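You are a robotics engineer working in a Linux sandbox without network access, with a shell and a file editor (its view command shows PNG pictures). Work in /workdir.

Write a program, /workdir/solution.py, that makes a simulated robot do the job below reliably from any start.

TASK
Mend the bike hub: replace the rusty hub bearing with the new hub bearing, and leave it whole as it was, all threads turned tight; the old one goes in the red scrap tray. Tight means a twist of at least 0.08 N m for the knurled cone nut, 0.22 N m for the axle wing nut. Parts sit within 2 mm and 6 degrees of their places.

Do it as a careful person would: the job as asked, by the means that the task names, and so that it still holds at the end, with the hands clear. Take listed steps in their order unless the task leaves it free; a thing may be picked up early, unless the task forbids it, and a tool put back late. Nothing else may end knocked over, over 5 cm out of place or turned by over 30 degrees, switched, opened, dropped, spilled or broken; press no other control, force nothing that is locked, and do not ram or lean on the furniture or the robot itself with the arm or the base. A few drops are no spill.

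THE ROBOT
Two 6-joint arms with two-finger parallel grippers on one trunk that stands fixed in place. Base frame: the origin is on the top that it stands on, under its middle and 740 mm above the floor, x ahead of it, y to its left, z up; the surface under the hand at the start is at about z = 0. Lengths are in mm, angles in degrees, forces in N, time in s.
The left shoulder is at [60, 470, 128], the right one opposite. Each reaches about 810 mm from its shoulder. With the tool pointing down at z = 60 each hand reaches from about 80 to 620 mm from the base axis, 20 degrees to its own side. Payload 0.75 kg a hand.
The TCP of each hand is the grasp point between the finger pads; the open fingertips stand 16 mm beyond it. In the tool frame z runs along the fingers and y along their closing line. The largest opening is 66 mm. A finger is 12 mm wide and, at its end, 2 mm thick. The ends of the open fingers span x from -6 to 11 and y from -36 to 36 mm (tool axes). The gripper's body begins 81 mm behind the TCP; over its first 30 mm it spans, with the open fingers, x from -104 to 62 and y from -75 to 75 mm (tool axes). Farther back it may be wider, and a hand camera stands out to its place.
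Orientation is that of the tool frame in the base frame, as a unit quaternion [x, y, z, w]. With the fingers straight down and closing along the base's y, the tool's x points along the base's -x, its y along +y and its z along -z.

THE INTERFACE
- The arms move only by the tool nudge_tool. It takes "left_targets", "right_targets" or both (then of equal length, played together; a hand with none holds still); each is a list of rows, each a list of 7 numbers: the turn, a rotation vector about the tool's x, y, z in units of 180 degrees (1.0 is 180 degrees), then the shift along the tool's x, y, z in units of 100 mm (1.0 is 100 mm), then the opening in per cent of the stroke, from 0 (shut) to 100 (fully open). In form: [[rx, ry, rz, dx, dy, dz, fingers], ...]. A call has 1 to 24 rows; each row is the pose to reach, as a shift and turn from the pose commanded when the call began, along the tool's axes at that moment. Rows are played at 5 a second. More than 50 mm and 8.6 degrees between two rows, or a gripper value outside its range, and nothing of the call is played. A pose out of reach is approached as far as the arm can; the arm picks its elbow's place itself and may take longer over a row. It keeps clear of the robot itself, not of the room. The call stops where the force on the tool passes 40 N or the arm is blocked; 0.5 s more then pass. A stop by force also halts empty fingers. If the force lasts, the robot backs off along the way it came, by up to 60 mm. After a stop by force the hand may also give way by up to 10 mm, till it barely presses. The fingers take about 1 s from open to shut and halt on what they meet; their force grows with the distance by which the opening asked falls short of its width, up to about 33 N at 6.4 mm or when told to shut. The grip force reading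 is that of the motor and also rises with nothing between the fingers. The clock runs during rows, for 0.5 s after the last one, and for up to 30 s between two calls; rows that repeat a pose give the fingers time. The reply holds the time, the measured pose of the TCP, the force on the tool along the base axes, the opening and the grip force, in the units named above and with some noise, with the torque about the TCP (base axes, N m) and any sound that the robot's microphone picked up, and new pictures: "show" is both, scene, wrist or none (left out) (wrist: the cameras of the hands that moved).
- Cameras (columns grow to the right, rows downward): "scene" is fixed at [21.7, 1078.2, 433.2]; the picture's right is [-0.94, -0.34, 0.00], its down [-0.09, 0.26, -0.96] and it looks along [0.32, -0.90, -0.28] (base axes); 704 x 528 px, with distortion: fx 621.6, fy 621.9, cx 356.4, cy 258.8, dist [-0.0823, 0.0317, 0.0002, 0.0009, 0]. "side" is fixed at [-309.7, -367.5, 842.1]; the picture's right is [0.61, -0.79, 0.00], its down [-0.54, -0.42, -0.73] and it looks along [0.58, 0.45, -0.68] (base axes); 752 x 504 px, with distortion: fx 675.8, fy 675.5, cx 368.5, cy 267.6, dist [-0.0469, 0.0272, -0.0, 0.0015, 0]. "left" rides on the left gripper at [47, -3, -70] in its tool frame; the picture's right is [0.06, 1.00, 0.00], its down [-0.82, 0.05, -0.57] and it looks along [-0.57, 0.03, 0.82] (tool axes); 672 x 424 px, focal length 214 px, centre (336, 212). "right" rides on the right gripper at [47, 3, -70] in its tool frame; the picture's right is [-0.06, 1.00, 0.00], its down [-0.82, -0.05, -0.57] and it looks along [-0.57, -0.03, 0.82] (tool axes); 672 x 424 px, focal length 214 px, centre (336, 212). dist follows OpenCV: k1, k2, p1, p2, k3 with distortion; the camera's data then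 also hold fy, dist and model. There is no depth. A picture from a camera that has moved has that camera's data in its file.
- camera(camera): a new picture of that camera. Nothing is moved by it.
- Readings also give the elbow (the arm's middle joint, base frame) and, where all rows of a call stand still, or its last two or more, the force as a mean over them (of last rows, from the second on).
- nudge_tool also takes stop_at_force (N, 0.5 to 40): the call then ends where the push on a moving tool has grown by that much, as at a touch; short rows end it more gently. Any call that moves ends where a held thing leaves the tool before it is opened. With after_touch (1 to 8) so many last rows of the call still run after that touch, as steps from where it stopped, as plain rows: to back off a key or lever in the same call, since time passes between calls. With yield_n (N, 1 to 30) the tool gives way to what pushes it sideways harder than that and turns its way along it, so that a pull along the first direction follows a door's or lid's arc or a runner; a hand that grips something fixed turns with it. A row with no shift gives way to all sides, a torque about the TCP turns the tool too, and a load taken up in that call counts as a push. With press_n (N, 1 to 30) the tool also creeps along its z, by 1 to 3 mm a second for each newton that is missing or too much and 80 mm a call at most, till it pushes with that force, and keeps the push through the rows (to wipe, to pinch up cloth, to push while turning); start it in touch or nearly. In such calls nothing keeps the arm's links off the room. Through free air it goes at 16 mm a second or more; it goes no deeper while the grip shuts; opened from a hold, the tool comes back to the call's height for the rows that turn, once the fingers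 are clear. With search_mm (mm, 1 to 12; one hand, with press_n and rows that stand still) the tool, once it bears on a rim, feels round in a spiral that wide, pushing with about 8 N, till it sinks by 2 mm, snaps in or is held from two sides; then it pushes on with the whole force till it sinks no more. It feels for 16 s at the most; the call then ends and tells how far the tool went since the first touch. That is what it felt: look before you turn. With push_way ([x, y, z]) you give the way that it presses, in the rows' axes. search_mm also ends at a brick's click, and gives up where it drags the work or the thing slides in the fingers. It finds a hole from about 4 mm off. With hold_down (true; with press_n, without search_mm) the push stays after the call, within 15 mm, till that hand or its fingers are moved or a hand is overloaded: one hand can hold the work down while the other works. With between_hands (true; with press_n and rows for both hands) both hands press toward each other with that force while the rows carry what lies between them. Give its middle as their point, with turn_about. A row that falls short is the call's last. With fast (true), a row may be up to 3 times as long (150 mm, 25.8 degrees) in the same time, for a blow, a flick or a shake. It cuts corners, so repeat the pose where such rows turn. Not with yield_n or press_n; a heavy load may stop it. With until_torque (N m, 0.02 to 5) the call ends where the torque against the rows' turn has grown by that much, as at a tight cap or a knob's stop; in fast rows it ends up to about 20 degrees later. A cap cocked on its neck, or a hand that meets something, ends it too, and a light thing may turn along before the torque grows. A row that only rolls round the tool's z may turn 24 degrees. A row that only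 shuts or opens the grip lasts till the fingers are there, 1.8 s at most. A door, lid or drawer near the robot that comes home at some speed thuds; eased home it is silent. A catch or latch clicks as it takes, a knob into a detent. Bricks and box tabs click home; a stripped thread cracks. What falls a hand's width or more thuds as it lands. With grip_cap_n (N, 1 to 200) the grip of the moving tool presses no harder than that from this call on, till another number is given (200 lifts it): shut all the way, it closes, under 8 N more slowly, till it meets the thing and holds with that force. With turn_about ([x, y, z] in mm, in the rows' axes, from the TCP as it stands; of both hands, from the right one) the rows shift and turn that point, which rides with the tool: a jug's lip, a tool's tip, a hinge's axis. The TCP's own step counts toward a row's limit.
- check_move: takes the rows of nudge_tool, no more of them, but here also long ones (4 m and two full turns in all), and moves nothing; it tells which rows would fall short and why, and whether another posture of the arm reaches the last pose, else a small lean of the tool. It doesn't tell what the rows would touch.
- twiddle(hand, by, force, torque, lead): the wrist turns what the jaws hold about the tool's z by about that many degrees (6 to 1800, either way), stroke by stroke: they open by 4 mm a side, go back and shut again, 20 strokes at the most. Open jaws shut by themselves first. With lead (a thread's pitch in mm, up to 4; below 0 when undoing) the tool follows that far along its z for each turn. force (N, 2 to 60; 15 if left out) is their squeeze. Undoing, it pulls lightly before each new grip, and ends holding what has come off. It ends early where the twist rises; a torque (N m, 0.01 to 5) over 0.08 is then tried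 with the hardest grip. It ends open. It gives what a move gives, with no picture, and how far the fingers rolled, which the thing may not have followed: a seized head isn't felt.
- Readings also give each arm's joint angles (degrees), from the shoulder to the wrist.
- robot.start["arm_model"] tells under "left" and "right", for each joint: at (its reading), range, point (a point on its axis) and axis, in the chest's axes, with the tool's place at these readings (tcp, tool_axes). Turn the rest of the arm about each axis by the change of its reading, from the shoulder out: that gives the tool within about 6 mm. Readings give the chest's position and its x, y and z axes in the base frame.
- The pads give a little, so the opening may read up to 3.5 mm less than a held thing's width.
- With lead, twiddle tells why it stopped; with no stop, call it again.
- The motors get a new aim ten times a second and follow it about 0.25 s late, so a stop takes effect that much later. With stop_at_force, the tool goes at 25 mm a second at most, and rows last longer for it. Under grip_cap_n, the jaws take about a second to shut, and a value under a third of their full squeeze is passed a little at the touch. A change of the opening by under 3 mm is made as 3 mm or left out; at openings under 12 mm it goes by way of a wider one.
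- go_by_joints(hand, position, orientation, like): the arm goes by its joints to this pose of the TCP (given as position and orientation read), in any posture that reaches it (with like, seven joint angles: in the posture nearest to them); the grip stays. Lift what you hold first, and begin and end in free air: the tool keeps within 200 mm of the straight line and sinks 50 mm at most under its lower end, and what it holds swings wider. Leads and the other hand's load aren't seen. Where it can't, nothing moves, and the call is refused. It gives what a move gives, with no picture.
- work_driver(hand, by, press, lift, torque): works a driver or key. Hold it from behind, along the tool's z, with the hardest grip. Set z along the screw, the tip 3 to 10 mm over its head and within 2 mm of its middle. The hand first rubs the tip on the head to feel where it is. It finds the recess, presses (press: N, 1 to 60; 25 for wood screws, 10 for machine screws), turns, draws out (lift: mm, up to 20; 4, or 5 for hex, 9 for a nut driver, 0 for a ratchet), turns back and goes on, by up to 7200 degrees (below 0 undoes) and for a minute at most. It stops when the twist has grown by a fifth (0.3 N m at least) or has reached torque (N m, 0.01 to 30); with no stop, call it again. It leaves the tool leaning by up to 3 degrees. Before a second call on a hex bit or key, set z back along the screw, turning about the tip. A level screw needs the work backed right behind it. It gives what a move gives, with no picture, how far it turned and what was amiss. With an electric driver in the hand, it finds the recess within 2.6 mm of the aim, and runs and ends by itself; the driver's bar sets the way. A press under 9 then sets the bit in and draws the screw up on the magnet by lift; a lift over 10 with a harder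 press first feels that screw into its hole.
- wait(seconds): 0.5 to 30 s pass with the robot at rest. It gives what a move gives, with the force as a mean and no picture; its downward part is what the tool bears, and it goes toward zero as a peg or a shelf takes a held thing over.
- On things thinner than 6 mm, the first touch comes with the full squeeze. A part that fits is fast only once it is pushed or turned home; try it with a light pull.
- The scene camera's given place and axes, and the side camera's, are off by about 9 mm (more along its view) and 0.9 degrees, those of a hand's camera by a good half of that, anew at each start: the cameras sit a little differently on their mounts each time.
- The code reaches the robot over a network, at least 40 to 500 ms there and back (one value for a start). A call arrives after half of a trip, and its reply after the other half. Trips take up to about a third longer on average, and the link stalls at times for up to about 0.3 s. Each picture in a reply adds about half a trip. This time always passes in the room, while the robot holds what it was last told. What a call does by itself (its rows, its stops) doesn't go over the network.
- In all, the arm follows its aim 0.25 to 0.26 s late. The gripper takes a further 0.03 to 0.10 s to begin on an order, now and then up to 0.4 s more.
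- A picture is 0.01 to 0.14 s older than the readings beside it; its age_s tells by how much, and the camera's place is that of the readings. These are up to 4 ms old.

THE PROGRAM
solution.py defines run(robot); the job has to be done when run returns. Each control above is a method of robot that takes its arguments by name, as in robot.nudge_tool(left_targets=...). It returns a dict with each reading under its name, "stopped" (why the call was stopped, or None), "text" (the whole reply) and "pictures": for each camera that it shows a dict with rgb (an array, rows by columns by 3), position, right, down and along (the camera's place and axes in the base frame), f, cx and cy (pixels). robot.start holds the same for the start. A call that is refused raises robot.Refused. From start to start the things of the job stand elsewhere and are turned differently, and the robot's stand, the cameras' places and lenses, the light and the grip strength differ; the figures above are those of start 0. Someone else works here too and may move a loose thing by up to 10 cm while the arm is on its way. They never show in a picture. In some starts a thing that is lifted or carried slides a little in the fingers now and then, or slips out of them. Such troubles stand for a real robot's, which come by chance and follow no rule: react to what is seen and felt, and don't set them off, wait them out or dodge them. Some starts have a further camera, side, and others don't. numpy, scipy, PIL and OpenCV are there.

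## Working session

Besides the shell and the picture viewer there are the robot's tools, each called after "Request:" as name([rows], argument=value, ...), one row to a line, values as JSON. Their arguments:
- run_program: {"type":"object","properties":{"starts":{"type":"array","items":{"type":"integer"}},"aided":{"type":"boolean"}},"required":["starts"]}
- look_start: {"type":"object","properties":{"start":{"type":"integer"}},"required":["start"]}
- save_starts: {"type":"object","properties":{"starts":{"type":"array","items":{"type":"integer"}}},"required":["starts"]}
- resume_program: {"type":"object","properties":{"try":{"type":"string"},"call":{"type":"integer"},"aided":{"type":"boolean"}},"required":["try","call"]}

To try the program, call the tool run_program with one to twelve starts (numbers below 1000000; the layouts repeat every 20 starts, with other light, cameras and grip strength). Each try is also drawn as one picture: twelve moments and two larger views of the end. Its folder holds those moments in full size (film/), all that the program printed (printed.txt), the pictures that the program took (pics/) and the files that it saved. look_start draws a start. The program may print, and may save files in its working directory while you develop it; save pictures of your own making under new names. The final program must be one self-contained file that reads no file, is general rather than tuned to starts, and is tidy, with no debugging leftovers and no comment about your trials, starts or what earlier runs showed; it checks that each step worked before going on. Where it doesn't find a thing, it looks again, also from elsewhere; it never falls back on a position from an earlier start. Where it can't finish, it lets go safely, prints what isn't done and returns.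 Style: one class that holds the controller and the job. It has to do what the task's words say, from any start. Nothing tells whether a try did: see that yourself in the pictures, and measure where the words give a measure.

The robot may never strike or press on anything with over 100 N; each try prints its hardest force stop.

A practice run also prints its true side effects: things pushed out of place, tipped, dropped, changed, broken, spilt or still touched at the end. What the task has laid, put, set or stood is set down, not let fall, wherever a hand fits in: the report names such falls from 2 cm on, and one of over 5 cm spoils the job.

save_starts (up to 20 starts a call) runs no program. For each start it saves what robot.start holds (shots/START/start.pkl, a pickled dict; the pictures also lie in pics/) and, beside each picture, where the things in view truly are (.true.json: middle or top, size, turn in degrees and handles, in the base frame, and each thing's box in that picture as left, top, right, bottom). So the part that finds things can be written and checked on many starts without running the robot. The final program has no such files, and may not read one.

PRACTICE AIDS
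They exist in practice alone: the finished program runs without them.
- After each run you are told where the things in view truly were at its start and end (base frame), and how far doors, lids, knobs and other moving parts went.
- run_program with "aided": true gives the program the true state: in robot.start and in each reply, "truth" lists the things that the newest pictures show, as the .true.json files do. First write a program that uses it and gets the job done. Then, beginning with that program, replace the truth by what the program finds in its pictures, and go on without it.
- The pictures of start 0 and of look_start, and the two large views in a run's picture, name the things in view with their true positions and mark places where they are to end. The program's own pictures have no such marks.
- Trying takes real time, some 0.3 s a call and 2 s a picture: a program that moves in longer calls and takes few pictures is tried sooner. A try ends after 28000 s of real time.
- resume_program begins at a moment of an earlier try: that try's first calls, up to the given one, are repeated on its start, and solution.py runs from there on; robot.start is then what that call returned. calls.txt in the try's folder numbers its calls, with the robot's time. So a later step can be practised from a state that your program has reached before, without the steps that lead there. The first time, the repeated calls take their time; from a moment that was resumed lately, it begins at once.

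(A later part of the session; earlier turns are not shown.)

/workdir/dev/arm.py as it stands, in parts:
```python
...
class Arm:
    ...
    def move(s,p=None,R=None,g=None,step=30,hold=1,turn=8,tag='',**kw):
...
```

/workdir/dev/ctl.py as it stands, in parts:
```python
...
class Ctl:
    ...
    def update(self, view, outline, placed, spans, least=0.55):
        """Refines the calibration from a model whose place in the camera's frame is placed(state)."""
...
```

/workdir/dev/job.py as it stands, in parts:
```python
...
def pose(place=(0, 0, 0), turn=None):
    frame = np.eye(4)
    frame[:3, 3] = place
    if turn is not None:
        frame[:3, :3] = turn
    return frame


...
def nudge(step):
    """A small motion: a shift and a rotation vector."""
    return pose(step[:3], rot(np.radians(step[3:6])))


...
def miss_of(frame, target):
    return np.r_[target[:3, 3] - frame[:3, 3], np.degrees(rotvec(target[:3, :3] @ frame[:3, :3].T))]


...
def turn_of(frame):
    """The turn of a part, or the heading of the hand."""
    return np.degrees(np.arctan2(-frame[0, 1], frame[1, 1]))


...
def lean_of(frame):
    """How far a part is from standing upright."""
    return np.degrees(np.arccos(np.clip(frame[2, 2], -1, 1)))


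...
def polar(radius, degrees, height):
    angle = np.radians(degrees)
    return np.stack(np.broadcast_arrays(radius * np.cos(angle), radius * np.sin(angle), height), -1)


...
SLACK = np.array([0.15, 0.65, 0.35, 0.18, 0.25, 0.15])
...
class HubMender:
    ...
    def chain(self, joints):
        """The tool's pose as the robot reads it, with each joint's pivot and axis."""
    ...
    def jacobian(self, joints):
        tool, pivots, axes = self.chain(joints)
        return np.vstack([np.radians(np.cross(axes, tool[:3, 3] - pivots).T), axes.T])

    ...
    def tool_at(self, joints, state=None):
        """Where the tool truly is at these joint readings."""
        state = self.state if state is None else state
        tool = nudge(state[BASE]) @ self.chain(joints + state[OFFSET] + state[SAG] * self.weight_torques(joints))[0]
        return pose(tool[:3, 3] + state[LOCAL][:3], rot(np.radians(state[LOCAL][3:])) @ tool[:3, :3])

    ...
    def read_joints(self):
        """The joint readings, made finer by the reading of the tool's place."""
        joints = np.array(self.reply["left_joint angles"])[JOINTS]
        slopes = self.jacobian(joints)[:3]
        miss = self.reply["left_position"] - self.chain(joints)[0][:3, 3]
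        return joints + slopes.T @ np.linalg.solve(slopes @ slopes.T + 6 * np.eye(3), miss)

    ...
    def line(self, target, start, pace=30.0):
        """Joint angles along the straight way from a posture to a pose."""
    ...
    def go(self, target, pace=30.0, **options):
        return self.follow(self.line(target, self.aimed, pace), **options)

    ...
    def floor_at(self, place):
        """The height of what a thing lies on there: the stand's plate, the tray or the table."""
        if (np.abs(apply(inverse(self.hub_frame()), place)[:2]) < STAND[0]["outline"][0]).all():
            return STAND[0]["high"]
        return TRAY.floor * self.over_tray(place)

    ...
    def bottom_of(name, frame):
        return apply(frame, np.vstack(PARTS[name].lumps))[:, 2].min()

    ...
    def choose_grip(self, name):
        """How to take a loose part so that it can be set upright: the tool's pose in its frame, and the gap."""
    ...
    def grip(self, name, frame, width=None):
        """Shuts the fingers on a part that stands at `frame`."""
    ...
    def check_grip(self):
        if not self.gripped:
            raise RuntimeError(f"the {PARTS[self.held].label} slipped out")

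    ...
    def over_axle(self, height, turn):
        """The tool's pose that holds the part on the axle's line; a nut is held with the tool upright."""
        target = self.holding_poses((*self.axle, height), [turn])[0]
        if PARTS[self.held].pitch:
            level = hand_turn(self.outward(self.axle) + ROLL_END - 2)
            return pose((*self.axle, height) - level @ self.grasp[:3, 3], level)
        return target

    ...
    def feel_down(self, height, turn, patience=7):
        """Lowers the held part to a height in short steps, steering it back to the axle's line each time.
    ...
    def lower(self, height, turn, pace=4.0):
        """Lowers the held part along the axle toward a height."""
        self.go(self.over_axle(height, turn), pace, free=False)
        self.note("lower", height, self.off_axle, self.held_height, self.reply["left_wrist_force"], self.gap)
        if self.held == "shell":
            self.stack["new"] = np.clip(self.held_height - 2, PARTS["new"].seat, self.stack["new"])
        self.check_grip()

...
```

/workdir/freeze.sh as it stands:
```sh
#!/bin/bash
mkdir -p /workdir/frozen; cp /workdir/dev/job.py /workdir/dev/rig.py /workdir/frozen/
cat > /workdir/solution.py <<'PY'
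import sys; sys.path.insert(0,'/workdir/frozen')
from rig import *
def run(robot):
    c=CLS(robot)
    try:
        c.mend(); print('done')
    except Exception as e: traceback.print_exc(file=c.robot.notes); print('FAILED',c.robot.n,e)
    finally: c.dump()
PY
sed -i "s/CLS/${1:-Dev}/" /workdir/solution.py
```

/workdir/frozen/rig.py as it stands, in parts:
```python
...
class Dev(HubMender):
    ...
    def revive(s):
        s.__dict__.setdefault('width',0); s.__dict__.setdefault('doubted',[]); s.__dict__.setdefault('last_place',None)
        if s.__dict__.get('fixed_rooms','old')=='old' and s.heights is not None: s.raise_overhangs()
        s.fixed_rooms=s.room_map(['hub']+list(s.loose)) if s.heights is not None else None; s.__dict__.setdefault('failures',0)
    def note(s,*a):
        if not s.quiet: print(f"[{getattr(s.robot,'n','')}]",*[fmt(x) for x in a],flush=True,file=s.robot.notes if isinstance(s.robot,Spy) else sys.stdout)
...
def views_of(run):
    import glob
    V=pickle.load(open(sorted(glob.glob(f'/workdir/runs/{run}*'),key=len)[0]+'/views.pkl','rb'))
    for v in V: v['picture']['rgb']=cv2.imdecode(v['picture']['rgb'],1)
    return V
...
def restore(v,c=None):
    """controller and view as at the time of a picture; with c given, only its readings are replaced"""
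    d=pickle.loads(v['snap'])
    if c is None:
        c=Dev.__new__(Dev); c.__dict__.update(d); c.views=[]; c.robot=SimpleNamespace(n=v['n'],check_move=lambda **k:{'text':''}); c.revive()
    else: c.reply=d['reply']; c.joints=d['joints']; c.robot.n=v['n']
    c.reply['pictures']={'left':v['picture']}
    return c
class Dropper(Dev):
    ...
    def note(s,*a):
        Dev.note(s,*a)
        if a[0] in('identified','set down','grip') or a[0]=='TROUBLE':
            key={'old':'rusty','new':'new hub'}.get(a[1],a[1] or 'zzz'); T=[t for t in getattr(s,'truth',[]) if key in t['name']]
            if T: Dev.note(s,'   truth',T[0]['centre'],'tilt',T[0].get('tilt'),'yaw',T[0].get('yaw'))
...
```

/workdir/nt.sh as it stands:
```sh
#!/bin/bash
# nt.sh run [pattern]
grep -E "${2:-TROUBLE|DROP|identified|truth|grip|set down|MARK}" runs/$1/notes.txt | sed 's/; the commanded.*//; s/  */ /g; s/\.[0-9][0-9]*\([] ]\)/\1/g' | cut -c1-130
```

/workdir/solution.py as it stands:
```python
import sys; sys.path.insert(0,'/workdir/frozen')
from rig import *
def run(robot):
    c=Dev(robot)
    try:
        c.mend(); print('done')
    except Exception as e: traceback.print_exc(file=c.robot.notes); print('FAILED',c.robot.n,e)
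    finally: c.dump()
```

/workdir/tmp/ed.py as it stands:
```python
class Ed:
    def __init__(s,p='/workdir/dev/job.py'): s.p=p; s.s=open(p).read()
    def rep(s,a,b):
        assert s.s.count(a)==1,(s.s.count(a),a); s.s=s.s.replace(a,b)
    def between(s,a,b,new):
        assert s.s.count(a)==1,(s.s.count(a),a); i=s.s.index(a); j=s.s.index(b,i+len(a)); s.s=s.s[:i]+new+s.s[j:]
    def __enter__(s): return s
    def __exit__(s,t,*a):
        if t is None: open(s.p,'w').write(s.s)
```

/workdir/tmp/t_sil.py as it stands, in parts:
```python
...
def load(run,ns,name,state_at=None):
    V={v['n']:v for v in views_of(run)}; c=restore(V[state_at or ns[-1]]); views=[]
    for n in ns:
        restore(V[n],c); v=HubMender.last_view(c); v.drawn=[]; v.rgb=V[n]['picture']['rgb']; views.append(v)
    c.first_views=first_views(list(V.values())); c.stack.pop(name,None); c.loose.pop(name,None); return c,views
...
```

```bash
cd /workdir; sed -n '/MARK install spacer/,/MARK install wing/p' runs/042_start111/notes.txt | grep -v calibrate | sed 's/  */ /g' | cut -c1-110 | head -50;  sed -n '/MARK install cone/,/TROUBLE/p' runs/042_start111/notes.txt | grep -v calibrate | sed 's/  */ /g' | cut -c1-110 | head -30
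```

```text
[511] MARK install spacer 511 t 808.00 wall 733 cpu 28
[512] grip spacer -89.90 0.00 0.00 20.40 20.96
[516] match spacer [323.74 53.1 0.35] 60.10 [ 0.58 0.11 0.78 0.01 -0.01 -0. ] 0.93 0.96
[518] match spacer [323.8 53.42 0.76] 60.10 [ 0.31 0.11 0.41 -0.01 -0.01 -0. ] 0.96 1.00
[523] held spacer [ 1.85 0.02 19.18] [-0.17 -0.12 -0.05 -0. -0.01 0. ] 1.00 20.50
[527] held spacer [ 1.9 0.03 19.04] [-0.12 -0.1 0.09 0. -0.02 -0. ] 1.00 20.50
[530] held spacer [ 1.91 -0. 18.97] [-0.13 -0.07 0.16 -0.02 -0.03 -0. ] 0.97 20.50
[532] aimed [0.84 0.26] 168.27 0.40
[533] feel [-0.43 0.94] 169.65 [2.4, -9.3, 1.1] 20.50 0
[534] feel [ 0.37 -0.61] 169.33 [-2.6, 8.2, -5.7] 20.50 0
[535] feel [-1.94 2.57] 172.58 [4.6, -11.6, 2.0] 20.50 1
[536] feel [ 0.94 -1.05] 173.54 [-3.3, 8.6, -4.6] 20.50 1
[537] feel [-1.01 0.93] 177.44 [4.1, -10.5, 1.9] 20.50 1
[538] feel [ 0.84 -2.3 ] 176.94 [-3.1, 8.5, -4.3] 20.50 2
[539] feel [-0.35 0.24] 174.70 [3.9, -10.9, 3.4] 20.50 2
[540] feel [-0.07 -0.92] 173.93 [-1.5, 2.5, 1.6] 20.50 2
[541] feel [-0.07 -0.91] 173.84 [-1.5, 1.6, 1.5] 20.50 2
[542] feel [1.89 3.04] 177.28 [2.2, -10.8, 1.5] 20.50 3
[543] feel [0.18 0.21] 176.06 [-1.3, 8.2, -4.4] 20.50 3
[544] feel [1.72 1.35] 173.96 [0.9, -3.5, 4.0] 20.50 3
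[545] feel [1.45 1.27] 173.06 [1.4, -3.8, 4.2] 20.50 3
[546] feel [1.44 1.28] 172.97 [1.5, -2.8, 3.6] 20.50 3
[547] feel [0.47 1.1 ] 171.55 [2.1, -2.6, 4.8] 20.50 3
[548] feel [0.77 2.15] 169.17 [0.6, -3.8, 4.2] 20.50 3
[549] feel [1.1 1.06] 169.10 [0.0, -1.5, 3.5] 20.50 3
[550] feel [1.09 1.09] 168.91 [0.3, -0.6, 3.8] 20.50 3
[551] feel [-4.93 -1.87] 168.32 [-1.0, 5.2, -0.6] 20.50 4
[552] feel [2.33 0.93] 166.23 [1.1, -3.1, 3.9] 20.50 4
[553] feel [-2.35 -0.61] 165.46 [-1.0, 4.0, 2.2] 20.50 4
[554] feel [-2.3 -0.7] 165.41 [-0.5, -1.8, 6.9] 20.50 4
[555] feel [ 4.84 -2.17] 165.38 [-3.5, 4.7, 0.7] 20.50 5
[556] feel [-2.08 -0.15] 168.51 [3.0, -7.4, 0.6] 20.50 5
[556] TROUBLE spacer the spacer does not go on
[557] lifted 195.78 [0.2, -2.5, -5.9] 20.50
[558] held spacer [ 1.9 0. 19.03] [-0.13 -0.08 0.1 -0. -0.02 -0. ] 1.00 20.50
[558] MARK install spacer 558 t 863.30 wall 780 cpu 29
[559] held spacer [ 1.88 0.01 19.06] [-0.14 -0.1 0.07 0. -0.03 -0. ] 1.00 20.50
[561] held spacer [ 1.9 0.02 19.04] [-0.13 -0.1 0.09 0. -0.02 -0. ] 1.00 20.50
[563] held spacer [ 1.84 -0. 19.04] [-0.18 -0.11 0.09 -0.01 -0.03 0. ] 0.94 20.50
[565] aimed [-0.64 0.1 ] 166.98 0.17
[566] feel [ 0.4 -0.23] 166.66 [4.9, -11.4, 2.7] 20.50 1
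[567] feel [-0.63 0.55] 163.92 [1.8, -2.1, 5.0] 20.50 1
[568] feel [-0.35 0.08] 160.91 [-0.5, 0.9, 2.9] 20.50 1
[569] lower 140 [0.14 0.13] 144.45 [-1.3, 1.8, 16.1] 20.50
[572] match spacer [162.96 149.8 144.63] 15.00 [ 0.27 -0.05 0.63 0.01 -0. -0. ] 1.00 0.96
[572] seat spacer 144.63
[572] MARK install wing 572 t 879.40 wall 796 cpu 30
[391] MARK install cone 391 t 632.00 wall 586 cpu 24
[392] grip cone -60.10 0.00 0.00 28.80 33.85
[395] match cone [323.04 -27.18 -0.48] -60.10 [-0.21 0.02 1.81 0.01 -0.01 -0. ] 0.96 1.00
[398] match cone [323.09 -27.28 -0.38] -60.10 [ 0.11 -0. 0.1 0.05 0.03 0. ] 0.96 1.00
[402] held cone [ 2.07 -0.02 20.84] [ 0.12 -0.02 0.06 0.18 0.01 -0. ] 0.96 28.40
[406] held cone [ 2.8 -0.05 24.3 ] [-0.6 -0.03 -3.4 -0.11 -0.28 -0. ] 0.75 28.40
[406] held wide [ 2.19 -0.01 25.54] [ 0.02 0.01 -4.64 -0.17 -0.22 0. ] 0.88
[408] held cone [ 2.74 -0.07 24.31] [-0.54 -0.06 -3.41 -0.11 -0.32 -0. ] 0.81 28.40
[408] held wide [ 2.08 -0.01 25.73] [ 0.13 0.01 -4.83 -0.15 -0.21 -0. ] 0.83
[408] TROUBLE cone the cone nut has shifted in the fingers
[414] MARK install cone 414 t 664.70 wall 615 cpu 25
[415] held cone [ 2.87 -0.06 24.25] [-0.66 -0.04 -3.35 -0.01 -0.28 0. ] 0.84 28.40
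[415] held wide [ 2.27 -0.02 25.45] [-0.05 -0.01 -4.55 -0.01 -0.24 -0. ] 0.93
[429] held cone [ 2.7 -0.03 24.42] [-0.49 -0.02 -3.52 -0.04 -0.63 0. ] 0.92 28.40
[429] held wide [ 1.8 -0.02 25.69] [ 0.42 -0. -4.79 0.01 -2.05 -0.02] 0.93
[433] set down cone [322.6 -24.51 0.85] 0.22 [5.2, -10.3, 12.2]
[436] match cone [323.19 -24.17 0.52] 29.89 [-0.12 0. 0.52 0.04 -0.02 -0. ] 0.96 1.00
[436] grip cone 44.89 0.00 0.00 28.80 38.33
[438] match cone [323.01 -24.05 0.66] 29.89 [-0.1 0.19 0.15 0.01 0.01 -0. ] 0.95 1.00
[441] match cone [323.15 -23.87 -0.05] 29.89 [ 1.01 0.09 -0.71 -0. -0.04 0. ] 0.88 1.00
[446] held cone [-0.25 0.08 20.93] [ 0.11 0.12 -0.15 0.09 -0.45 0. ] 0.95 29.20
[449] held cone [-0.3 0.15 21.05] [ 0.14 0.19 -0.27 0.15 -0.55 0. ] 0.90 29.20
[451] held cone [-0.29 0.1 21.07] [ 0.15 0.14 -0.29 0. -0.45 0. ] 0.90 29.20
[452] aimed [-0.24 0.29] 166.97 0.60
[453] feel [-0.87 0.56] 163.10 [1.0, -1.7, 3.6] 29.20 1
[454] feel [-0.35 0.49] 160.17 [0.2, 0.4, 3.6] 29.20 1
[456] held cone [-0.45 0.09 21.14] [ 0.3 0.17 -0.37 0.13 -0.2 0. ] 0.79 29.20
[457] aimed [ 0.02 -0.26] 140.33 0.57
[458] feel [-0.14 0.69] 136.69 [3.5, -7.5, 1.2] 29.20 1
[459] feel [0.46 0.61] 135.44 [1.9, -1.3, 10.2] 29.20 1
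```

```bash
cd /workdir; cat > tmp/t_j.py <<'EOF'
import sys; sys.path.insert(0,'/workdir/dev')
from rig import *
run,a,b=sys.argv[1],int(sys.argv[2]),int(sys.argv[3])
V=views_of(run); v=[v for v in V if v['n']<=a][-1]; c=restore(v); print(v['n'],'slack',c.slack,'bias',c.bias)
L={l[0]:l for l in pickle.load(open(f'runs/{run}/log.pkl','rb'))}
order=c.order.copy(); last=c.joints
for n in range(v['n']+1,b+1):
    _,k,kw,r=L[n]
    if k!='nudge_tool': continue
    row=np.array(kw['left_targets'][-1]); T=c.chain(order)[0]@nudge(np.r_[row[3:6]*100,row[:3]*180])
    for _ in range(8): order=order+np.linalg.lstsq(c.jacobian(order),miss_of(c.chain(order)[0],T),rcond=None)[0]
    c.reply=r; j=c.read_joints(); print(n,len(kw['left_targets']),'moved',j-last,'lead',order-j,'z %.1f'%c.tool_at(j)[2,3],r['left_wrist_force']); last=j
print(c.jacobian(j)[:3])
EOF
python3 tmp/t_j.py 042_start111 527 545
```

```text
527 slack [0.21 0.76 0.29 0.13 0.21 0.12] bias [-0.02 -0.94 -0.1   0.1  -0.15 -1.03]
528 4 moved [-0.11 -0.04  4.03  0.1  -4.32 -0.7 ] lead [-0.09 -0.39 -0.12  0.21  0.09 -0.86] z 186.8 [3.2, -9.1, 3.4]
529 1 moved [-0.01 -0.05 -0.47  0.29  0.75 -0.  ] lead [-0.05 -0.34 -0.69 -0.01  0.38 -0.43] z 189.5 [-1.1, 0.9, -5.7]
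530 1 moved [-0.01  0.08 -0.18 -0.01  0.07  0.1 ] lead [-0.04 -0.42 -0.51 -0.    0.31 -0.53] z 190.0 [-0.9, 0.7, -5.9]
531 1 moved [ 0.02 -0.07  0.3  -0.09 -0.52  0.3 ] lead [-0.06 -0.35  0.04 -0.35  0.03 -0.65] z 188.8 [2.8, -9.4, 3.8]
532 1 moved [ 0.05  0.02  0.18 -0.47 -0.02 -0.1 ] lead [-0.11 -0.37  0.03 -0.04  0.1  -0.93] z 187.8 [0.4, -3.9, -0.8]
533 2 moved [-0.06 -0.76  0.59  0.36 -0.58 -0.2 ] lead [-0.17 -0.85  0.16  0.15 -0.24 -0.79] z 189.2 [2.4, -9.3, 1.1]
534 3 moved [ 0.01  0.48 -0.49 -0.09  0.22  0.4 ] lead [-0.15  0.34 -0.36  0.13  0.02 -1.02] z 188.8 [-2.6, 8.2, -5.7]
535 3 moved [ 0.13 -1.18  0.7   0.12 -0.11  3.1 ] lead [ 0.25 -0.59  0.23  0.14 -0.2  -0.3 ] z 192.1 [4.6, -11.6, 2.0]
536 3 moved [-0.21  0.99 -1.3  -0.11  0.61  0.1 ] lead [-0.17  0.55 -0.35  0.11  0.26 -0.61] z 193.1 [-3.3, 8.6, -4.6]
537 3 moved [ 0.09 -0.81  0.16  0.19  0.28  0.3 ] lead [ 0.44 -0.99  0.8   0.06 -0.3  -0.63] z 197.0 [4.1, -10.5, 1.9]
538 3 moved [ 0.06  1.01 -1.04 -0.27  0.53 -6.7 ] lead [-0.13  0.6  -0.7   0.09  0.42 -1.05] z 196.4 [-3.1, 8.5, -4.3]
539 3 moved [ 0.07 -0.1   0.55 -0.02  0.07  0.1 ] lead [ 0.12 -0.82  0.17  0.32 -0.19 -0.9 ] z 194.2 [3.9, -10.9, 3.4]
540 2 moved [-0.04  0.01  0.14  0.08 -0.48 -0.  ] lead [-0.24  0.37  0.08  0.24 -0.1  -1.08] z 193.4 [-1.5, 2.5, 1.6]
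541 2 moved [ 0.    0.01  0.01 -0.   -0.    0.  ] lead [-0.25  0.4   0.18  0.24 -0.24 -1.1 ] z 193.3 [-1.5, 1.6, 1.5]
542 3 moved [-0.67 -1.11  0.58  0.22 -0.11  1.  ] lead [-0.13 -0.8   0.5   0.03 -0.26 -0.51] z 196.8 [2.2, -10.8, 1.5]
543 3 moved [ 0.62  0.81 -0.68 -0.29  0.41  0.7 ] lead [ 0.2   0.41 -0.62  0.11  0.42 -0.69] z 195.6 [-1.3, 8.2, -4.4]
544 2 moved [-0.35  0.01  0.4   0.07 -0.3  -0.4 ] lead [-0.15  0.15  0.08  0.25  0.1  -0.79] z 193.5 [0.9, -3.5, 4.0]
545 2 moved [ 0.04 -0.    0.18  0.02 -0.21 -0.  ] lead [ 0.3   0.23  0.22  0.23 -0.08 -0.51] z 192.6 [1.4, -3.8, 4.2]
[[-5.5   0.37 -1.31 -3.29 -1.11  0.  ]
 [-1.79 -1.1   3.93 -1.1   3.31 -0.  ]
 [-0.   -5.78 -5.13  0.04  0.07 -0.  ]]
```

```bash
cd /workdir; cat > tmp/e12.py <<'EOF'
import sys; sys.path.insert(0,'/workdir/tmp')
from ed import Ed
with Ed() as e:
    e.between('''        if free:
            for order in piece:''','''    def line(''','''        for order in piece:
            dragged = np.clip(expected, order - self.bias - self.slack, order - self.bias + self.slack)
            expected, way = dragged, np.where(np.abs(dragged - expected) > 0.01, np.sign(dragged - expected), way)
        self.lag, self.way = np.clip(expected - self.joints, -0.7, 0.7), way
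        if free:
            self.learn_lag()
        return True

    def learn_lag(self):
        """Learns each joint's offset and dead band from how far it lagged in the last move."""
        self.bias = np.clip(self.bias + 0.9 * self.lag, -2, 2)
        self.slack = np.clip(self.slack + 0.06 * self.lag * self.way, SLACK / 2, SLACK * 2)

''')
    e.rep('''"""Plays joint orders as rows; in free air, learns each joint's offset and dead band on the way.''','''"""Plays joint orders as rows; `free` says that the hand touches nothing on the way.''')
    e.rep('''        self.order, self.aimed, self.bias = self.joints.copy(), self.joints.copy(), np.zeros(6)
''','''        self.order, self.aimed = self.joints.copy(), self.joints.copy()
        self.bias, self.lag, self.way = np.zeros((3, 6))
''')
    e.between('''    def feel_down(self''','''    def lower(self''','''    def feel_down(self, shoulder, height, turn, patience=7):
        """Lowers the held part past a shoulder to a height in short steps, steering it back to the axle's line.

        If it is blocked though centred, it feels round in a spiral, as long as its patience lasts.
        """
        blocked, tries = False, self.failures
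        for _ in range(12 + 2 * patience):
            before = self.held_height
            aside = polar(0.9 * np.sqrt(tries), 137.5 * tries, 0)
            steer = aside + (aside - [*self.off_axle, 0]) * (1.0 if blocked else 0.2)
            self.aimed = self.joints.copy()
            self.go(pose(steer) @ self.over_axle(before - 3.5, turn + 4 * np.sin(2 * tries)), 4, free=False)
            self.note("feel", self.off_axle, self.held_height, self.reply["left_wrist_force"], self.gap, tries)
            self.check_grip()
            if self.held_height < height:
                return True
            touching = self.held_height < shoulder + 1.5 or self.reply["left_wrist_force"][2] > 7
            if not touching:
                self.learn_lag()
            was_blocked, blocked = blocked, touching and before - self.held_height < 0.8
            tries += blocked and was_blocked and np.linalg.norm(self.off_axle - aside[:2]) < 0.8
            if tries > self.failures + patience:
                break
        return False

''')
    e.rep("self.feel_down(this.entry - 1, turn, 0)","self.feel_down(shoulder, this.entry - 1, turn, 0)")
    e.rep("self.feel_down(shoulder - 4, turn)","self.feel_down(shoulder, shoulder - 4, turn)")
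    e.rep("max(self.bottom_of(name, target @ self.grasp), 0), turn_of(frame))","self.floor_at(frame[:3, 3]), turn_of(frame))")
EOF
python3 tmp/e12.py; ./freeze.sh Dev
```

```text
(no output)
```

Request:
run_program(starts=[104,105,106,108,110,112])

```text
start 104: the program ran to its end; ended at 868 s after 561 calls; force stops 0; side effects: none; picture: runs/043_start104/film.png
truly, at the start (base frame, mm): new hub bearing middle [256.0, 60.0, 5.0], turned -172.0 degrees; flanged hub shell middle [210.0, 150.0, 93.0], turned -90.0 degrees; three-lug sprocket middle [210.0, 150.0, 123.0], turned -90.0 degrees; axle spacer middle [210.0, 150.0, 150.0], turned -90.0 degrees; knurled cone nut middle [210.0, 150.0, 137.0], turned -90.0 degrees; axle wing nut middle [210.0, 150.0, 166.0], turned -90.0 degrees; scrap top [205.0, -140.0, 4.0], turned -90.0 degrees; bike hub leaflet middle [453.0, 358.0, 133.0], turned -88.0 degrees; chain oil bottle middle [630.0, -390.0, 80.0], turned -106.0 degrees
truly, at the end (base frame, mm): new hub bearing middle [210.0, 150.0, 60.0], turned -172.0 degrees; flanged hub shell middle [210.0, 150.0, 93.0], turned -89.0 degrees; three-lug sprocket middle [210.0, 150.0, 123.0], turned -90.0 degrees; axle spacer middle [210.0, 150.0, 150.0], turned -90.0 degrees; knurled cone nut middle [210.0, 150.0, 137.0], turned -15.0 degrees; axle wing nut middle [210.0, 150.0, 166.0], turned 52.0 degrees; rusty hub bearing middle [201.0, -138.0, 9.0], turned -73.0 degrees; scrap top [205.0, -145.0, 4.0], turned -90.0 degrees; red scrap tray middle [205.0, -145.0, 13.0], turned -90.0 degrees; chain oil bottle middle [630.0, -390.0, 80.0], turned -106.0 degrees
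The hub is mended, both nuts are tight and the rusty bearing is in the tray.
done

start 105: the program ran to its end; ended at 1003 s after 561 calls; force stops 0; side effects: none; picture: runs/043_start105/film.png
truly, at the start (base frame, mm): new hub bearing middle [176.0, 149.0, 5.0], turned -136.0 degrees; flanged hub shell middle [260.0, 200.0, 93.0], turned -90.0 degrees; three-lug sprocket middle [260.0, 200.0, 123.0], turned -90.0 degrees; axle spacer middle [260.0, 200.0, 150.0], turned -90.0 degrees; knurled cone nut middle [260.0, 200.0, 137.0], turned -90.0 degrees; axle wing nut middle [260.0, 200.0, 166.0], turned -90.0 degrees; scrap top [212.0, -24.0, 4.0], turned -42.0 degrees; bike hub leaflet middle [560.0, 450.0, 133.0], turned -90.0 degrees
truly, at the end (base frame, mm): new hub bearing middle [260.0, 200.0, 60.0], turned -60.0 degrees; flanged hub shell middle [260.0, 200.0, 93.0], turned -90.0 degrees; three-lug sprocket middle [260.0, 200.0, 123.0], turned -90.0 degrees; axle spacer middle [260.0, 200.0, 150.0], turned -91.0 degrees; knurled cone nut middle [260.0, 200.0, 137.0], turned -20.0 degrees; axle wing nut middle [260.0, 200.0, 166.0], turned 54.0 degrees; rusty hub bearing middle [214.0, -23.0, 9.0], turned -135.0 degrees; scrap top [212.0, -24.0, 4.0], turned -42.0 degrees; red scrap tray middle [212.0, -24.0, 13.0], turned -42.0 degrees
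The hub is mended, both nuts are tight and the rusty bearing is in the tray.
done

start 106: the program ran to its end; ended at 1004 s after 641 calls; force stops 0; side effects: none; picture: runs/043_start106/film.png
truly, at the start (base frame, mm): new hub bearing middle [333.0, -95.0, 5.0], turned 159.0 degrees; flanged hub shell middle [210.0, 50.0, 93.0], turned -90.0 degrees; three-lug sprocket middle [210.0, 50.0, 123.0], turned -90.0 degrees; axle spacer middle [210.0, 50.0, 150.0], turned -90.0 degrees; knurled cone nut middle [210.0, 50.0, 137.0], turned -90.0 degrees; axle wing nut middle [210.0, 50.0, 166.0], turned -90.0 degrees; scrap top [143.0, -97.0, 4.0], turned -84.0 degrees; red scrap tray middle [143.0, -97.0, 13.0], turned -84.0 degrees; bike hub leaflet middle [442.0, 224.0, 133.0], turned -100.0 degrees
truly, at the end (base frame, mm): new hub bearing middle [210.0, 50.0, 60.0], turned 144.0 degrees; flanged hub shell middle [210.0, 50.0, 93.0], turned -91.0 degrees; three-lug sprocket middle [211.0, 50.0, 123.0], turned 150.0 degrees; axle spacer middle [210.0, 50.0, 150.0], turned -94.0 degrees; knurled cone nut middle [210.0, 50.0, 137.0], turned 146.0 degrees; axle wing nut middle [210.0, 50.0, 166.0], turned 47.0 degrees; rusty hub bearing middle [143.0, -93.0, 9.0], turned -164.0 degrees; scrap top [142.0, -95.0, 4.0], turned -84.0 degrees; red scrap tray middle [142.0, -95.0, 13.0], turned -84.0 degrees; bike hub leaflet middle [442.0, 224.0, 133.0], turned -100.0 degrees; chain oil bottle middle [630.0, -490.0, 80.0], turned -106.0 degrees
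The hub is mended, both nuts are tight and the rusty bearing is in the tray.
done

start 108: the program ran to its end; ended at 1110 s after 604 calls; force stops 0; side effects: none; picture: runs/043_start108/film.png
truly, at the start (base frame, mm): new hub bearing middle [173.0, 15.0, 5.0], turned 57.0 degrees; flanged hub shell middle [210.0, 150.0, 93.0], turned -90.0 degrees; three-lug sprocket middle [210.0, 150.0, 123.0], turned -90.0 degrees; axle spacer middle [210.0, 150.0, 150.0], turned -90.0 degrees; knurled cone nut middle [210.0, 150.0, 137.0], turned -90.0 degrees; axle wing nut middle [210.0, 150.0, 166.0], turned -90.0 degrees; scrap top [205.0, -140.0, 4.0], turned -90.0 degrees; chain oil bottle middle [630.0, -390.0, 80.0], turned -106.0 degrees; bike hub leaflet middle [419.0, 511.0, 133.0], turned -98.0 degrees
truly, at the end (base frame, mm): new hub bearing middle [210.0, 150.0, 60.0], turned 72.0 degrees; flanged hub shell middle [210.0, 149.0, 93.0], turned -87.0 degrees; three-lug sprocket middle [210.0, 149.0, 123.0], turned -87.0 degrees; axle spacer middle [210.0, 150.0, 150.0], turned -90.0 degrees; knurled cone nut middle [210.0, 150.0, 137.0], turned -51.0 degrees; axle wing nut middle [210.0, 150.0, 166.0], turned 46.0 degrees; rusty hub bearing middle [209.0, -135.0, 9.0], turned -119.0 degrees; scrap top [206.0, -140.0, 4.0], turned -90.0 degrees; red scrap tray middle [206.0, -140.0, 13.0], turned -90.0 degrees; chain oil bottle middle [630.0, -390.0, 80.0], turned -106.0 degrees
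The hub is mended, both nuts are tight and the rusty bearing is in the tray.
done

start 110: the program ran to its end; ended at 940 s after 549 calls; force stops 0; side effects: none; picture: runs/043_start110/film.png
truly, at the start (base frame, mm): new hub bearing middle [368.0, 67.0, 5.0], turned 130.0 degrees; flanged hub shell middle [260.0, 150.0, 93.0], turned -90.0 degrees; three-lug sprocket middle [260.0, 150.0, 123.0], turned -90.0 degrees; axle spacer middle [260.0, 150.0, 150.0], turned -90.0 degrees; knurled cone nut middle [260.0, 150.0, 137.0], turned -90.0 degrees; axle wing nut middle [260.0, 150.0, 166.0], turned -90.0 degrees; scrap top [255.0, -140.0, 4.0], turned -90.0 degrees; bike hub leaflet middle [449.0, 519.0, 133.0], turned -89.0 degrees
truly, at the end (base frame, mm): new hub bearing middle [260.0, 150.0, 60.0], turned 128.0 degrees; flanged hub shell middle [260.0, 150.0, 93.0], turned -91.0 degrees; three-lug sprocket middle [261.0, 149.0, 123.0], turned -91.0 degrees; axle spacer middle [260.0, 150.0, 150.0], turned -105.0 degrees; knurled cone nut middle [260.0, 150.0, 137.0], turned -6.0 degrees; axle wing nut middle [260.0, 150.0, 166.0], turned 60.0 degrees; rusty hub bearing middle [257.0, -140.0, 9.0], turned -104.0 degrees; scrap top [255.0, -148.0, 4.0], turned -90.0 degrees; red scrap tray middle [255.0, -148.0, 13.0], turned -90.0 degrees
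The hub is mended, both nuts are tight and the rusty bearing is in the tray.
done

start 112: the program ran to its end; ended at 1010 s after 615 calls; force stops 0; side effects: none; picture: runs/043_start112/film.png
truly, at the start (base frame, mm): new hub bearing middle [214.0, 185.0, 5.0], turned -45.0 degrees; flanged hub shell middle [260.0, 100.0, 93.0], turned -90.0 degrees; three-lug sprocket middle [260.0, 100.0, 123.0], turned -90.0 degrees; axle spacer middle [260.0, 100.0, 150.0], turned -90.0 degrees; knurled cone nut middle [260.0, 100.0, 137.0], turned -90.0 degrees; axle wing nut middle [260.0, 100.0, 166.0], turned -90.0 degrees; scrap top [255.0, -190.0, 4.0], turned -90.0 degrees; red scrap tray middle [255.0, -190.0, 13.0], turned -90.0 degrees; bike hub leaflet middle [508.0, 402.0, 133.0], turned -94.0 degrees
truly, at the end (base frame, mm): new hub bearing middle [260.0, 100.0, 60.0], turned 166.0 degrees; flanged hub shell middle [260.0, 100.0, 93.0], turned -87.0 degrees; three-lug sprocket middle [260.0, 100.0, 123.0], turned -88.0 degrees; axle spacer middle [260.0, 100.0, 150.0], turned -89.0 degrees; knurled cone nut middle [260.0, 100.0, 137.0], turned 65.0 degrees; axle wing nut middle [260.0, 100.0, 166.0], turned 53.0 degrees; rusty hub bearing middle [257.0, -183.0, 9.0], turned -149.0 degrees; scrap top [255.0, -190.0, 4.0], turned -90.0 degrees; red scrap tray middle [255.0, -190.0, 13.0], turned -90.0 degrees
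The hub is mended, both nuts are tight and the rusty bearing is in the tray.
done
```

```bash
cd /workdir; cat > sm.sh <<'EOF'
#!/bin/bash
# sm.sh 043 : troubles and final twists
for d in runs/$1*; do r=$(basename $d); echo "== $r $(awk '/wrench/{l=$0} /seat (cone|wing)/{split(l,a," "); printf "%s:%s ",$3,a[5]}' $d/notes.txt)"; ./nt.sh $r 'TROUBLE|identified|DROP|Traceback|Error' | head -${2:-14}; done
EOF
chmod +x sm.sh; ./sm.sh 043; cat runs/043_start108/printed.txt | tail -5; ls runs/043_start108
```

```text
== 043_start104 cone:0.37 wing:0.45 
== 043_start105 cone:0.46 wing:0.52 
== 043_start106 cone:0.40 wing:0.45 
[416] TROUBLE cone the cone nut is not held as it should be
== 043_start108 cone:0.24 wing:0.48 
[449] TROUBLE wing the wing nut is not where it was
[465] identified wing [359 233 9] 0 0 0.54
== 043_start110 cone:0.35 wing:0.46 
== 043_start112 cone:0.33 wing:0.47 
[318] TROUBLE sprocket the sprocket is not where it was
[334] identified sprocket [307 368 7 ] 0 0 0.57
[481] TROUBLE wing the wing nut is not held as it should be
The hub is mended, both nuts are tight and the rusty bearing is in the tray.
done
calls.txt
film
film.png
log.pkl
mark_106.pkl
mark_12.pkl
mark_124.pkl
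mark_179.pkl
mark_196.pkl
mark_216.pkl
mark_270.pkl
mark_297.pkl
mark_328.pkl
mark_348.pkl
mark_422.pkl
mark_447.pkl
mark_465.pkl
notes.txt
pics
printed.txt
solution.py
trace.txt
views.pkl
```

```bash
cd /workdir; sed -n '/MARK install cone/,/aimed/p' runs/043_start106/notes.txt | grep -v calibrate | sed 's/  */ /g' | cut -c1-110 | head -32;  sed -n '/MARK install wing/,/aimed/p' runs/043_start112/notes.txt | grep -v calibrate | sed 's/  */ /g' | cut -c1-110 | head -34
```

```text
[376] MARK install cone 376 t 604.40 wall 533 cpu 24
[377] grip cone -74.93 8.00 8.00 28.80 19.92
[380] match cone [ 45.05 115.47 0.87] 90.07 [ 0.12 0.27 0.03 0. -0.01 -0. ] 0.93 1.00
[382] match cone [ 44.7 115.32 0.49] 90.07 [-0.15 -0.45 -0.39 0. -0.03 -0. ] 0.97 1.00
[386] held cone [-0.2 0.04 20.74] [-0.16 -0.08 -0.14 0.07 0.05 -0. ] 1.00 29.20
[399] held cone [-0.26 0.08 20.72] [-0.21 -0.14 -0.11 -0.16 0.27 0. ] 1.00 29.20
[401] set down cone [ 45.72 130.83 0.5 ] 0.43 [0.4, 1.1, 11.0]
[404] match cone [ 45.67 131.05 0.86] 60.07 [ 0.16 -0.64 0.86 -0.04 0.03 -0. ] 0.91 1.00
[405] grip cone -89.93 8.00 8.00 28.80 26.18
[408] match cone [ 45.72 131.06 1.1 ] 60.07 [ 0.04 -0.84 0.24 -0. 0.02 -0. ] 0.93 1.00
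[411] match cone [ 45.64 130.9 0.65] 60.07 [-0.18 -0.81 -0.45 -0.01 0. 0. ] 0.96 1.00
[416] held cone [ 2.07 0.09 21.52] [-0.44 -0.35 -0.03 -0.21 0.08 0. ] 0.99 28.80
[416] TROUBLE cone the cone nut is not held as it should be
[417] MARK install cone 417 t 648.80 wall 569 cpu 26
[418] held cone [ 2.08 0.07 21.43] [-0.43 -0.33 0.06 -0.26 0.15 0. ] 1.00 28.80
[432] held cone [ 2.02 0.02 21.71] [-0.54 -0.34 -0.21 0.22 -0.08 0. ] 0.90 28.80
[435] set down cone [ 44.16 129.62 0.14] 0.20 [-1.2, -0.9, 15.9]
[438] match cone [ 43.85 129.47 0.5 ] -179.99 [ 0.31 0.14 0.5 -0. -0.01 -0. ] 0.90 1.00
[439] grip cone 30.01 0.00 0.00 28.80 29.09
[442] match cone [ 43.99 129.72 0.97] -179.99 [-0.14 0.55 0.47 0.01 0.01 -0. ] 0.90 1.00
[444] match cone [ 44.13 129.76 0.58] -179.99 [-0.14 -0.04 -0.39 0.01 -0.02 0. ] 0.91 1.00
[449] held cone [-1.35 -0.14 22.41] [-0. 0.16 -0.22 -0.14 -0.02 -0. ] 0.90 28.40
[452] held cone [-1.27 -0.11 22.34] [ 0.08 0.17 -0.15 -0.28 0.2 0. ] 0.95 28.40
[454] held cone [-1.27 -0.08 22.26] [ 0.09 0.15 -0.07 0.13 0.12 -0. ] 0.75 28.40
[454] aimed [-0.65 -0.12] 167.44 0.50
[450] MARK install wing 450 t 774.30 wall 671 cpu 29
[451] grip wing -29.30 15.00 15.00 15.20 21.52
[454] match wing [144.88 68.32 -0.01] 150.32 [-0.12 0.21 0.04 -0. -0.05 -0.38] 0.89 1.00
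[456] match wing [144.24 68.42 -0.08] 150.16 [ 0.6 0.23 -0.07 -0.01 -0.06 -0.16] 0.91 1.00
[460] held wing [ 1.74 -0. 19.4 ] [-0.43 0. 0.3 -0.06 -0.6 -1.13] 0.88 15.20
[464] held wing [ 1.73 0. 19.43] [-0.44 -0. 0.28 -0.03 -0.63 -1.14] 0.88 15.20
[468] set down wing [129.91 114.88 0.65] 0.53 [-0.1, 1.8, 16.8]
[471] match wing [130.15 114.29 0.07] 120.06 [ 0.17 0.08 0.07 0.01 -0.04 -0.27] 0.90 1.00
[472] grip wing -59.94 15.00 15.00 15.20 23.51
[475] match wing [130.51 114.18 0.14] 120.37 [ 0.52 -0.25 0.07 0. -0.05 0.31] 0.89 1.00
[477] match wing [130.17 114.31 0.14] 120.20 [ 0.28 0.23 0. -0.01 -0.07 -0.17] 0.93 1.00
[481] held wing [ 2.18 0.03 19.15] [-0.01 -0.03 0.14 0.08 -0.71 -0.38] 0.89 15.50
[481] TROUBLE wing the wing nut is not held as it should be
[482] MARK install wing 482 t 813.10 wall 707 cpu 31
[483] held wing [ 2.2 0.02 19.12] [ 0.01 -0.02 0.16 0.06 -0.68 -0.32] 0.91 15.50
[488] held wing [ 2.15 0.01 19.05] [-0.02 -0.01 0.25 -0.08 -0.55 0. ] 0.89 15.50
[493] set down wing [129.19 114.61 -0.45] 0.16 [-0.5, -1.2, 11.9]
[496] match wing [128.9 114.64 -0.05] -150.23 [ 0.24 -0.17 -0.05 0. -0.08 -0.15] 0.93 1.00
[497] grip wing -150.23 0.00 0.00 15.20 26.45
[501] match wing [129.07 114.51 -0.03] -150.04 [-0.08 0.19 0.02 0.01 0.04 0.19] 0.90 1.00
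[504] match wing [129.32 114.68 0.03] -150.14 [-0.3 -0.02 0.06 0.02 0.07 -0.11] 0.89 1.00
[508] held wing [-0.16 -0.03 17.28] [-0.09 -0.02 0.09 0.01 0.44 -0.13] 0.92 15.80
[512] held wing [-0.22 -0.01 17.32] [-0.03 -0.01 0.04 -0.03 0.57 -0.2 ] 0.92 15.80
[514] held wing [-0.45 -0.01 17.52] [ 0.2 -0.01 -0.15 -0.01 0.53 -0.15] 0.90 15.80
[514] aimed [-0.4 -0.01] 169.59 0.45
```

```bash
cd /workdir; cat > tmp/e13.py <<'EOF'
import sys; sys.path.insert(0,'/workdir/tmp')
from ed import Ed
with Ed() as e:
    e.rep('''        costs = 0.25 * slants + 2 * np.maximum(slants - 46, 0) + [8 * (width != this.width) + 4 * (grip[2, 0] > 0.01) for grip, width in grips]
''','''        costs = 0.25 * slants + 2 * np.maximum(slants - 46, 0) + 12 * (slants > 3) * bool(this.pitch)
        costs += [8 * (width != this.width) + 4 * (grip[2, 0] > 0.01) for grip, width in grips]
''')
EOF
python3 tmp/e13.py
cat > build.py <<'EOF'
import re,ast,sys
L=[l for l in open('/workdir/dev/job.py').read().split('\n') if not l.strip().startswith('self.note(') and not l.endswith('# DEV')]
s='\n'.join(L); ast.parse(s); open(sys.argv[1] if len(sys.argv)>1 else '/workdir/solution.py','w').write(s)
print(len(L),'lines; over 120:',sum(len(l)>120 for l in L),'over 130:',sum(len(l)>130 for l in L))
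EOF
python3 build.py tmp/sol.py; python3 -m pyflakes tmp/sol.py; which black ruff yapf autopep8; ./freeze.sh Dropper
```

```text
1895 lines; over 120: 49 over 130: 12
python3.13: No module named pyflakes
which: no black in (/usr/local/sbin:/usr/local/bin:/usr/sbin:/usr/bin:/sbin:/bin)
which: no ruff in (/usr/local/sbin:/usr/local/bin:/usr/sbin:/usr/bin:/sbin:/bin)
which: no yapf in (/usr/local/sbin:/usr/local/bin:/usr/sbin:/usr/bin:/sbin:/bin)
which: no autopep8 in (/usr/local/sbin:/usr/local/bin:/usr/sbin:/usr/bin:/sbin:/bin)
```

Request:
run_program(starts=[213,205,200], aided=true)

```text
start 213: the program ran to its end; ended at 849 s after 330 calls; force stops 0; side effects: none; picture: runs/044_start213/film.png
truly, at the start (base frame, mm): new hub bearing middle [195.0, 68.0, 5.0], turned 75.0 degrees; flanged hub shell middle [210.0, 150.0, 93.0], turned -90.0 degrees; three-lug sprocket middle [210.0, 150.0, 123.0], turned -90.0 degrees; axle spacer middle [210.0, 150.0, 150.0], turned -90.0 degrees; knurled cone nut middle [210.0, 150.0, 137.0], turned -90.0 degrees; axle wing nut middle [210.0, 150.0, 166.0], turned -90.0 degrees; scrap top [257.0, -42.0, 4.0], turned -172.0 degrees; bike hub leaflet middle [432.0, 463.0, 133.0], turned -89.0 degrees; red scrap tray middle [257.0, -42.0, 13.0], turned -172.0 degrees; chain oil bottle middle [630.0, -390.0, 80.0], turned -106.0 degrees
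truly, at the end (base frame, mm): new hub bearing middle [195.0, 68.0, 5.0], turned 75.0 degrees; flanged hub shell middle [210.0, 150.0, 93.0], turned -90.0 degrees; three-lug sprocket middle [210.0, 150.0, 123.0], turned -90.0 degrees; axle spacer middle [210.0, 150.0, 150.0], turned -90.0 degrees; knurled cone nut middle [210.0, 150.0, 137.0], turned -90.0 degrees; axle wing nut middle [257.0, 210.0, 10.0], turned 79.0 degrees; scrap top [257.0, -42.0, 4.0], turned -172.0 degrees; red scrap tray middle [257.0, -42.0, 13.0], turned -172.0 degrees; bike hub leaflet middle [432.0, 463.0, 133.0], turned -89.0 degrees; chain oil bottle middle [630.0, -390.0, 80.0], turned -106.0 degrees
Gave up, as the wing nut is out of reach. Not done: remove wing nut, remove spacer, remove cone nut, remove sprocket, remove hub shell, remove rusty bearing, install new bearing, install hub shell, install sprocket, install cone nut, install spacer, install wing nut, check scrap rusty bearing.
done

start 205: the program ran to its end; ended at 1092 s after 437 calls; force stops 0; side effects: none; picture: runs/044_start205/film.png
truly, at the start (base frame, mm): new hub bearing middle [176.0, 149.0, 5.0], turned -136.0 degrees; flanged hub shell middle [260.0, 200.0, 93.0], turned -90.0 degrees; three-lug sprocket middle [260.0, 200.0, 123.0], turned -90.0 degrees; axle spacer middle [260.0, 200.0, 150.0], turned -90.0 degrees; knurled cone nut middle [260.0, 200.0, 137.0], turned -90.0 degrees; axle wing nut middle [260.0, 200.0, 166.0], turned -90.0 degrees; scrap top [212.0, -24.0, 4.0], turned -42.0 degrees; bike hub leaflet middle [560.0, 450.0, 133.0], turned -90.0 degrees
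truly, at the end (base frame, mm): new hub bearing middle [176.0, 149.0, 5.0], turned -136.0 degrees; flanged hub shell middle [260.0, 200.0, 93.0], turned -90.0 degrees; three-lug sprocket middle [260.0, 200.0, 123.0], turned -90.0 degrees; axle spacer middle [260.0, 200.0, 150.0], turned -90.0 degrees; knurled cone nut middle [260.0, 200.0, 137.0], turned -90.0 degrees; axle wing nut middle [355.0, 396.0, 7.0], turned -54.0 degrees; scrap top [212.0, -24.0, 4.0], turned -42.0 degrees; red scrap tray middle [212.0, -24.0, 13.0], turned -42.0 degrees; bike hub leaflet middle [560.0, 450.0, 133.0], turned -90.0 degrees
Gave up, as the wing nut is out of reach. Not done: remove wing nut, remove spacer, remove cone nut, remove sprocket, remove hub shell, remove rusty bearing, install new bearing, install hub shell, install sprocket, install cone nut, install spacer, install wing nut, check scrap rusty bearing.
done

start 200: the program ran to its end; ended at 774 s after 285 calls; force stops 0; side effects: none; picture: runs/044_start200/film.png
truly, at the start (base frame, mm): new hub bearing middle [209.0, 139.0, 5.0], turned 115.0 degrees; flanged hub shell middle [260.0, 100.0, 93.0], turned -90.0 degrees; three-lug sprocket middle [260.0, 100.0, 123.0], turned -90.0 degrees; axle spacer middle [260.0, 100.0, 150.0], turned -90.0 degrees; knurled cone nut middle [260.0, 100.0, 137.0], turned -90.0 degrees; axle wing nut middle [260.0, 100.0, 166.0], turned -90.0 degrees; scrap top [255.0, -190.0, 4.0], turned -90.0 degrees; red scrap tray middle [255.0, -190.0, 13.0], turned -90.0 degrees; bike hub leaflet middle [571.0, 400.0, 133.0], turned -104.0 degrees
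truly, at the end (base frame, mm): new hub bearing middle [209.0, 139.0, 5.0], turned 115.0 degrees; flanged hub shell middle [260.0, 100.0, 93.0], turned -90.0 degrees; three-lug sprocket middle [260.0, 100.0, 123.0], turned -90.0 degrees; axle spacer middle [260.0, 100.0, 150.0], turned -90.0 degrees; knurled cone nut middle [260.0, 100.0, 137.0], turned -90.0 degrees; axle wing nut middle [179.0, 374.0, 7.0], turned -11.0 degrees; scrap top [255.0, -190.0, 4.0], turned -90.0 degrees; bike hub leaflet middle [571.0, 400.0, 133.0], turned -104.0 degrees; red scrap tray middle [255.0, -190.0, 13.0], turned -90.0 degrees
Gave up, as the wing nut is out of reach. Not done: remove wing nut, remove spacer, remove cone nut, remove sprocket, remove hub shell, remove rusty bearing, install new bearing, install hub shell, install sprocket, install cone nut, install spacer, install wing nut, check scrap rusty bearing.
done
```

```bash
cd /workdir; for s in 213 200; do ./nt.sh 044_start$s | head -12; done; grep check_move runs/044_start213/trace.txt | head -3 | cut -c1-400; cat > tmp/t_g.py <<'EOF'
import sys; sys.path.insert(0,'/workdir/dev')
from rig import *
import glob
run,n,name=sys.argv[1:4]
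d=pickle.load(open(f'runs/{run}/mark_{n}.pkl','rb')); c=Dev.__new__(Dev); c.__dict__.update(d); c.views=[]; c.robot=SimpleNamespace(n=0,check_move=lambda **k:{'text':''}); c.revive()
print(c.loose[name], lean_of(c.loose[name]))
print(c.choose_grip(name))
EOF
python3 tmp/t_g.py 044_start213 $(grep "MARK remove" runs/044_start213/notes.txt | sed -n 2p | awk '{print $5}') wing
```

```text
[12] MARK remove wing 12 t 24 wall 31 cpu 5
[83] DROP wing [ 3 4 -2] [219 152 189]
[85] TROUBLE wing dropped for practice
[85] truth [210.0, 150.0, 200] tilt 0 yaw 91.00
[106] identified wing [264 209 9] 0 0 0.55
[106] truth [257.0, 210.0, 10] tilt 0 yaw 79.00
[106] MARK remove wing 106 t 210 wall 253 cpu 15
[106] TROUBLE wing the wing nut is out of reach
[106] truth [257.0, 210.0, 10] tilt 0 yaw 79.00
[123] identified wing [264 209 9] 0 0 0.53
[123] truth [257.0, 210.0, 10] tilt 0 yaw 79.00
[123] MARK remove wing 123 t 264 wall 310 cpu 22
[13] MARK remove wing 13 t 30 wall 37 cpu 5
[100] DROP wing [-1 7 -7 ] [250 108 178]
[102] TROUBLE wing dropped for practice
[102] truth [260.0, 101.0, 198] tilt 0 yaw 95.00
[121] identified wing [171 372 7] 120 0 0.51
[121] truth [179.0, 374.0, 7] tilt 120 yaw -11.00
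[121] MARK remove wing 121 t 247 wall 283 cpu 13
[121] TROUBLE wing the wing nut is out of reach
[121] truth [179.0, 374.0, 7] tilt 120 yaw -11.00
[138] identified wing [170 373 7] 120 0 0.45
[138] truth [179.0, 374.0, 7] tilt 120 yaw -11.00
[143] identified wing [482 500 11] 148 0 0.14
171 check_move {'stopped': None, 'text': 'every row is in reach', 'every row is in reach': '', 'truth': [{'name': 'new hub bearing', 'centre': [195.0, 68.0, 5.0], 'size': [29.0, 29.0, 9.0], 'yaw': 75.0, 'tilt': 0, 'foot_top_z': [0.0, 9.0]}, {'name': 'flanged hub shell', 'centre': [210.0, 150.0, 93.0], 'size': [54.0, 54.0, 72.0], 'yaw': -90.0, 'tilt': 0, 'foot_top_z': [57.0, 129.0]}, {'name': 'thre
172 check_move {'stopped': None, 'text': 'every row is in reach', 'every row is in reach': '', 'truth': [{'name': 'new hub bearing', 'centre': [195.0, 68.0, 5.0], 'size': [29.0, 29.0, 9.0], 'yaw': 75.0, 'tilt': 0, 'foot_top_z': [0.0, 9.0]}, {'name': 'flanged hub shell', 'centre': [210.0, 150.0, 93.0], 'size': [54.0, 54.0, 72.0], 'yaw': -90.0, 'tilt': 0, 'foot_top_z': [57.0, 129.0]}, {'name': 'thre
176 check_move {'stopped': None, 'text': 'every row is in reach', 'every row is in reach': '', 'truth': [{'name': 'new hub bearing', 'centre': [195.0, 68.0, 5.0], 'size': [29.0, 29.0, 9.0], 'yaw': 75.0, 'tilt': 0, 'foot_top_z': [0.0, 9.0]}, {'name': 'flanged hub shell', 'centre': [210.0, 150.0, 93.0], 'size': [54.0, 54.0, 72.0], 'yaw': -90.0, 'tilt': 0, 'foot_top_z': [57.0, 129.0]}, {'name': 'thre
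[[  0.21  -0.98   0.   264.58]
 [  0.98   0.21   0.   209.74]
 [  0.     0.     1.    -0.03]
 [  0.     0.     0.     1.  ]] 0.0Traceback (most recent call last):
  File "/workdir/tmp/t_g.py", line 7, in <module>
    print(c.choose_grip(name))
          ~~~~~~~~~~~~~^^^^^^
  File "/workdir/dev/job.py", line 1305, in choose_grip
    raise RuntimeError(f"the {this.label} is out of reach")
RuntimeError: the wing nut is out of reach
```

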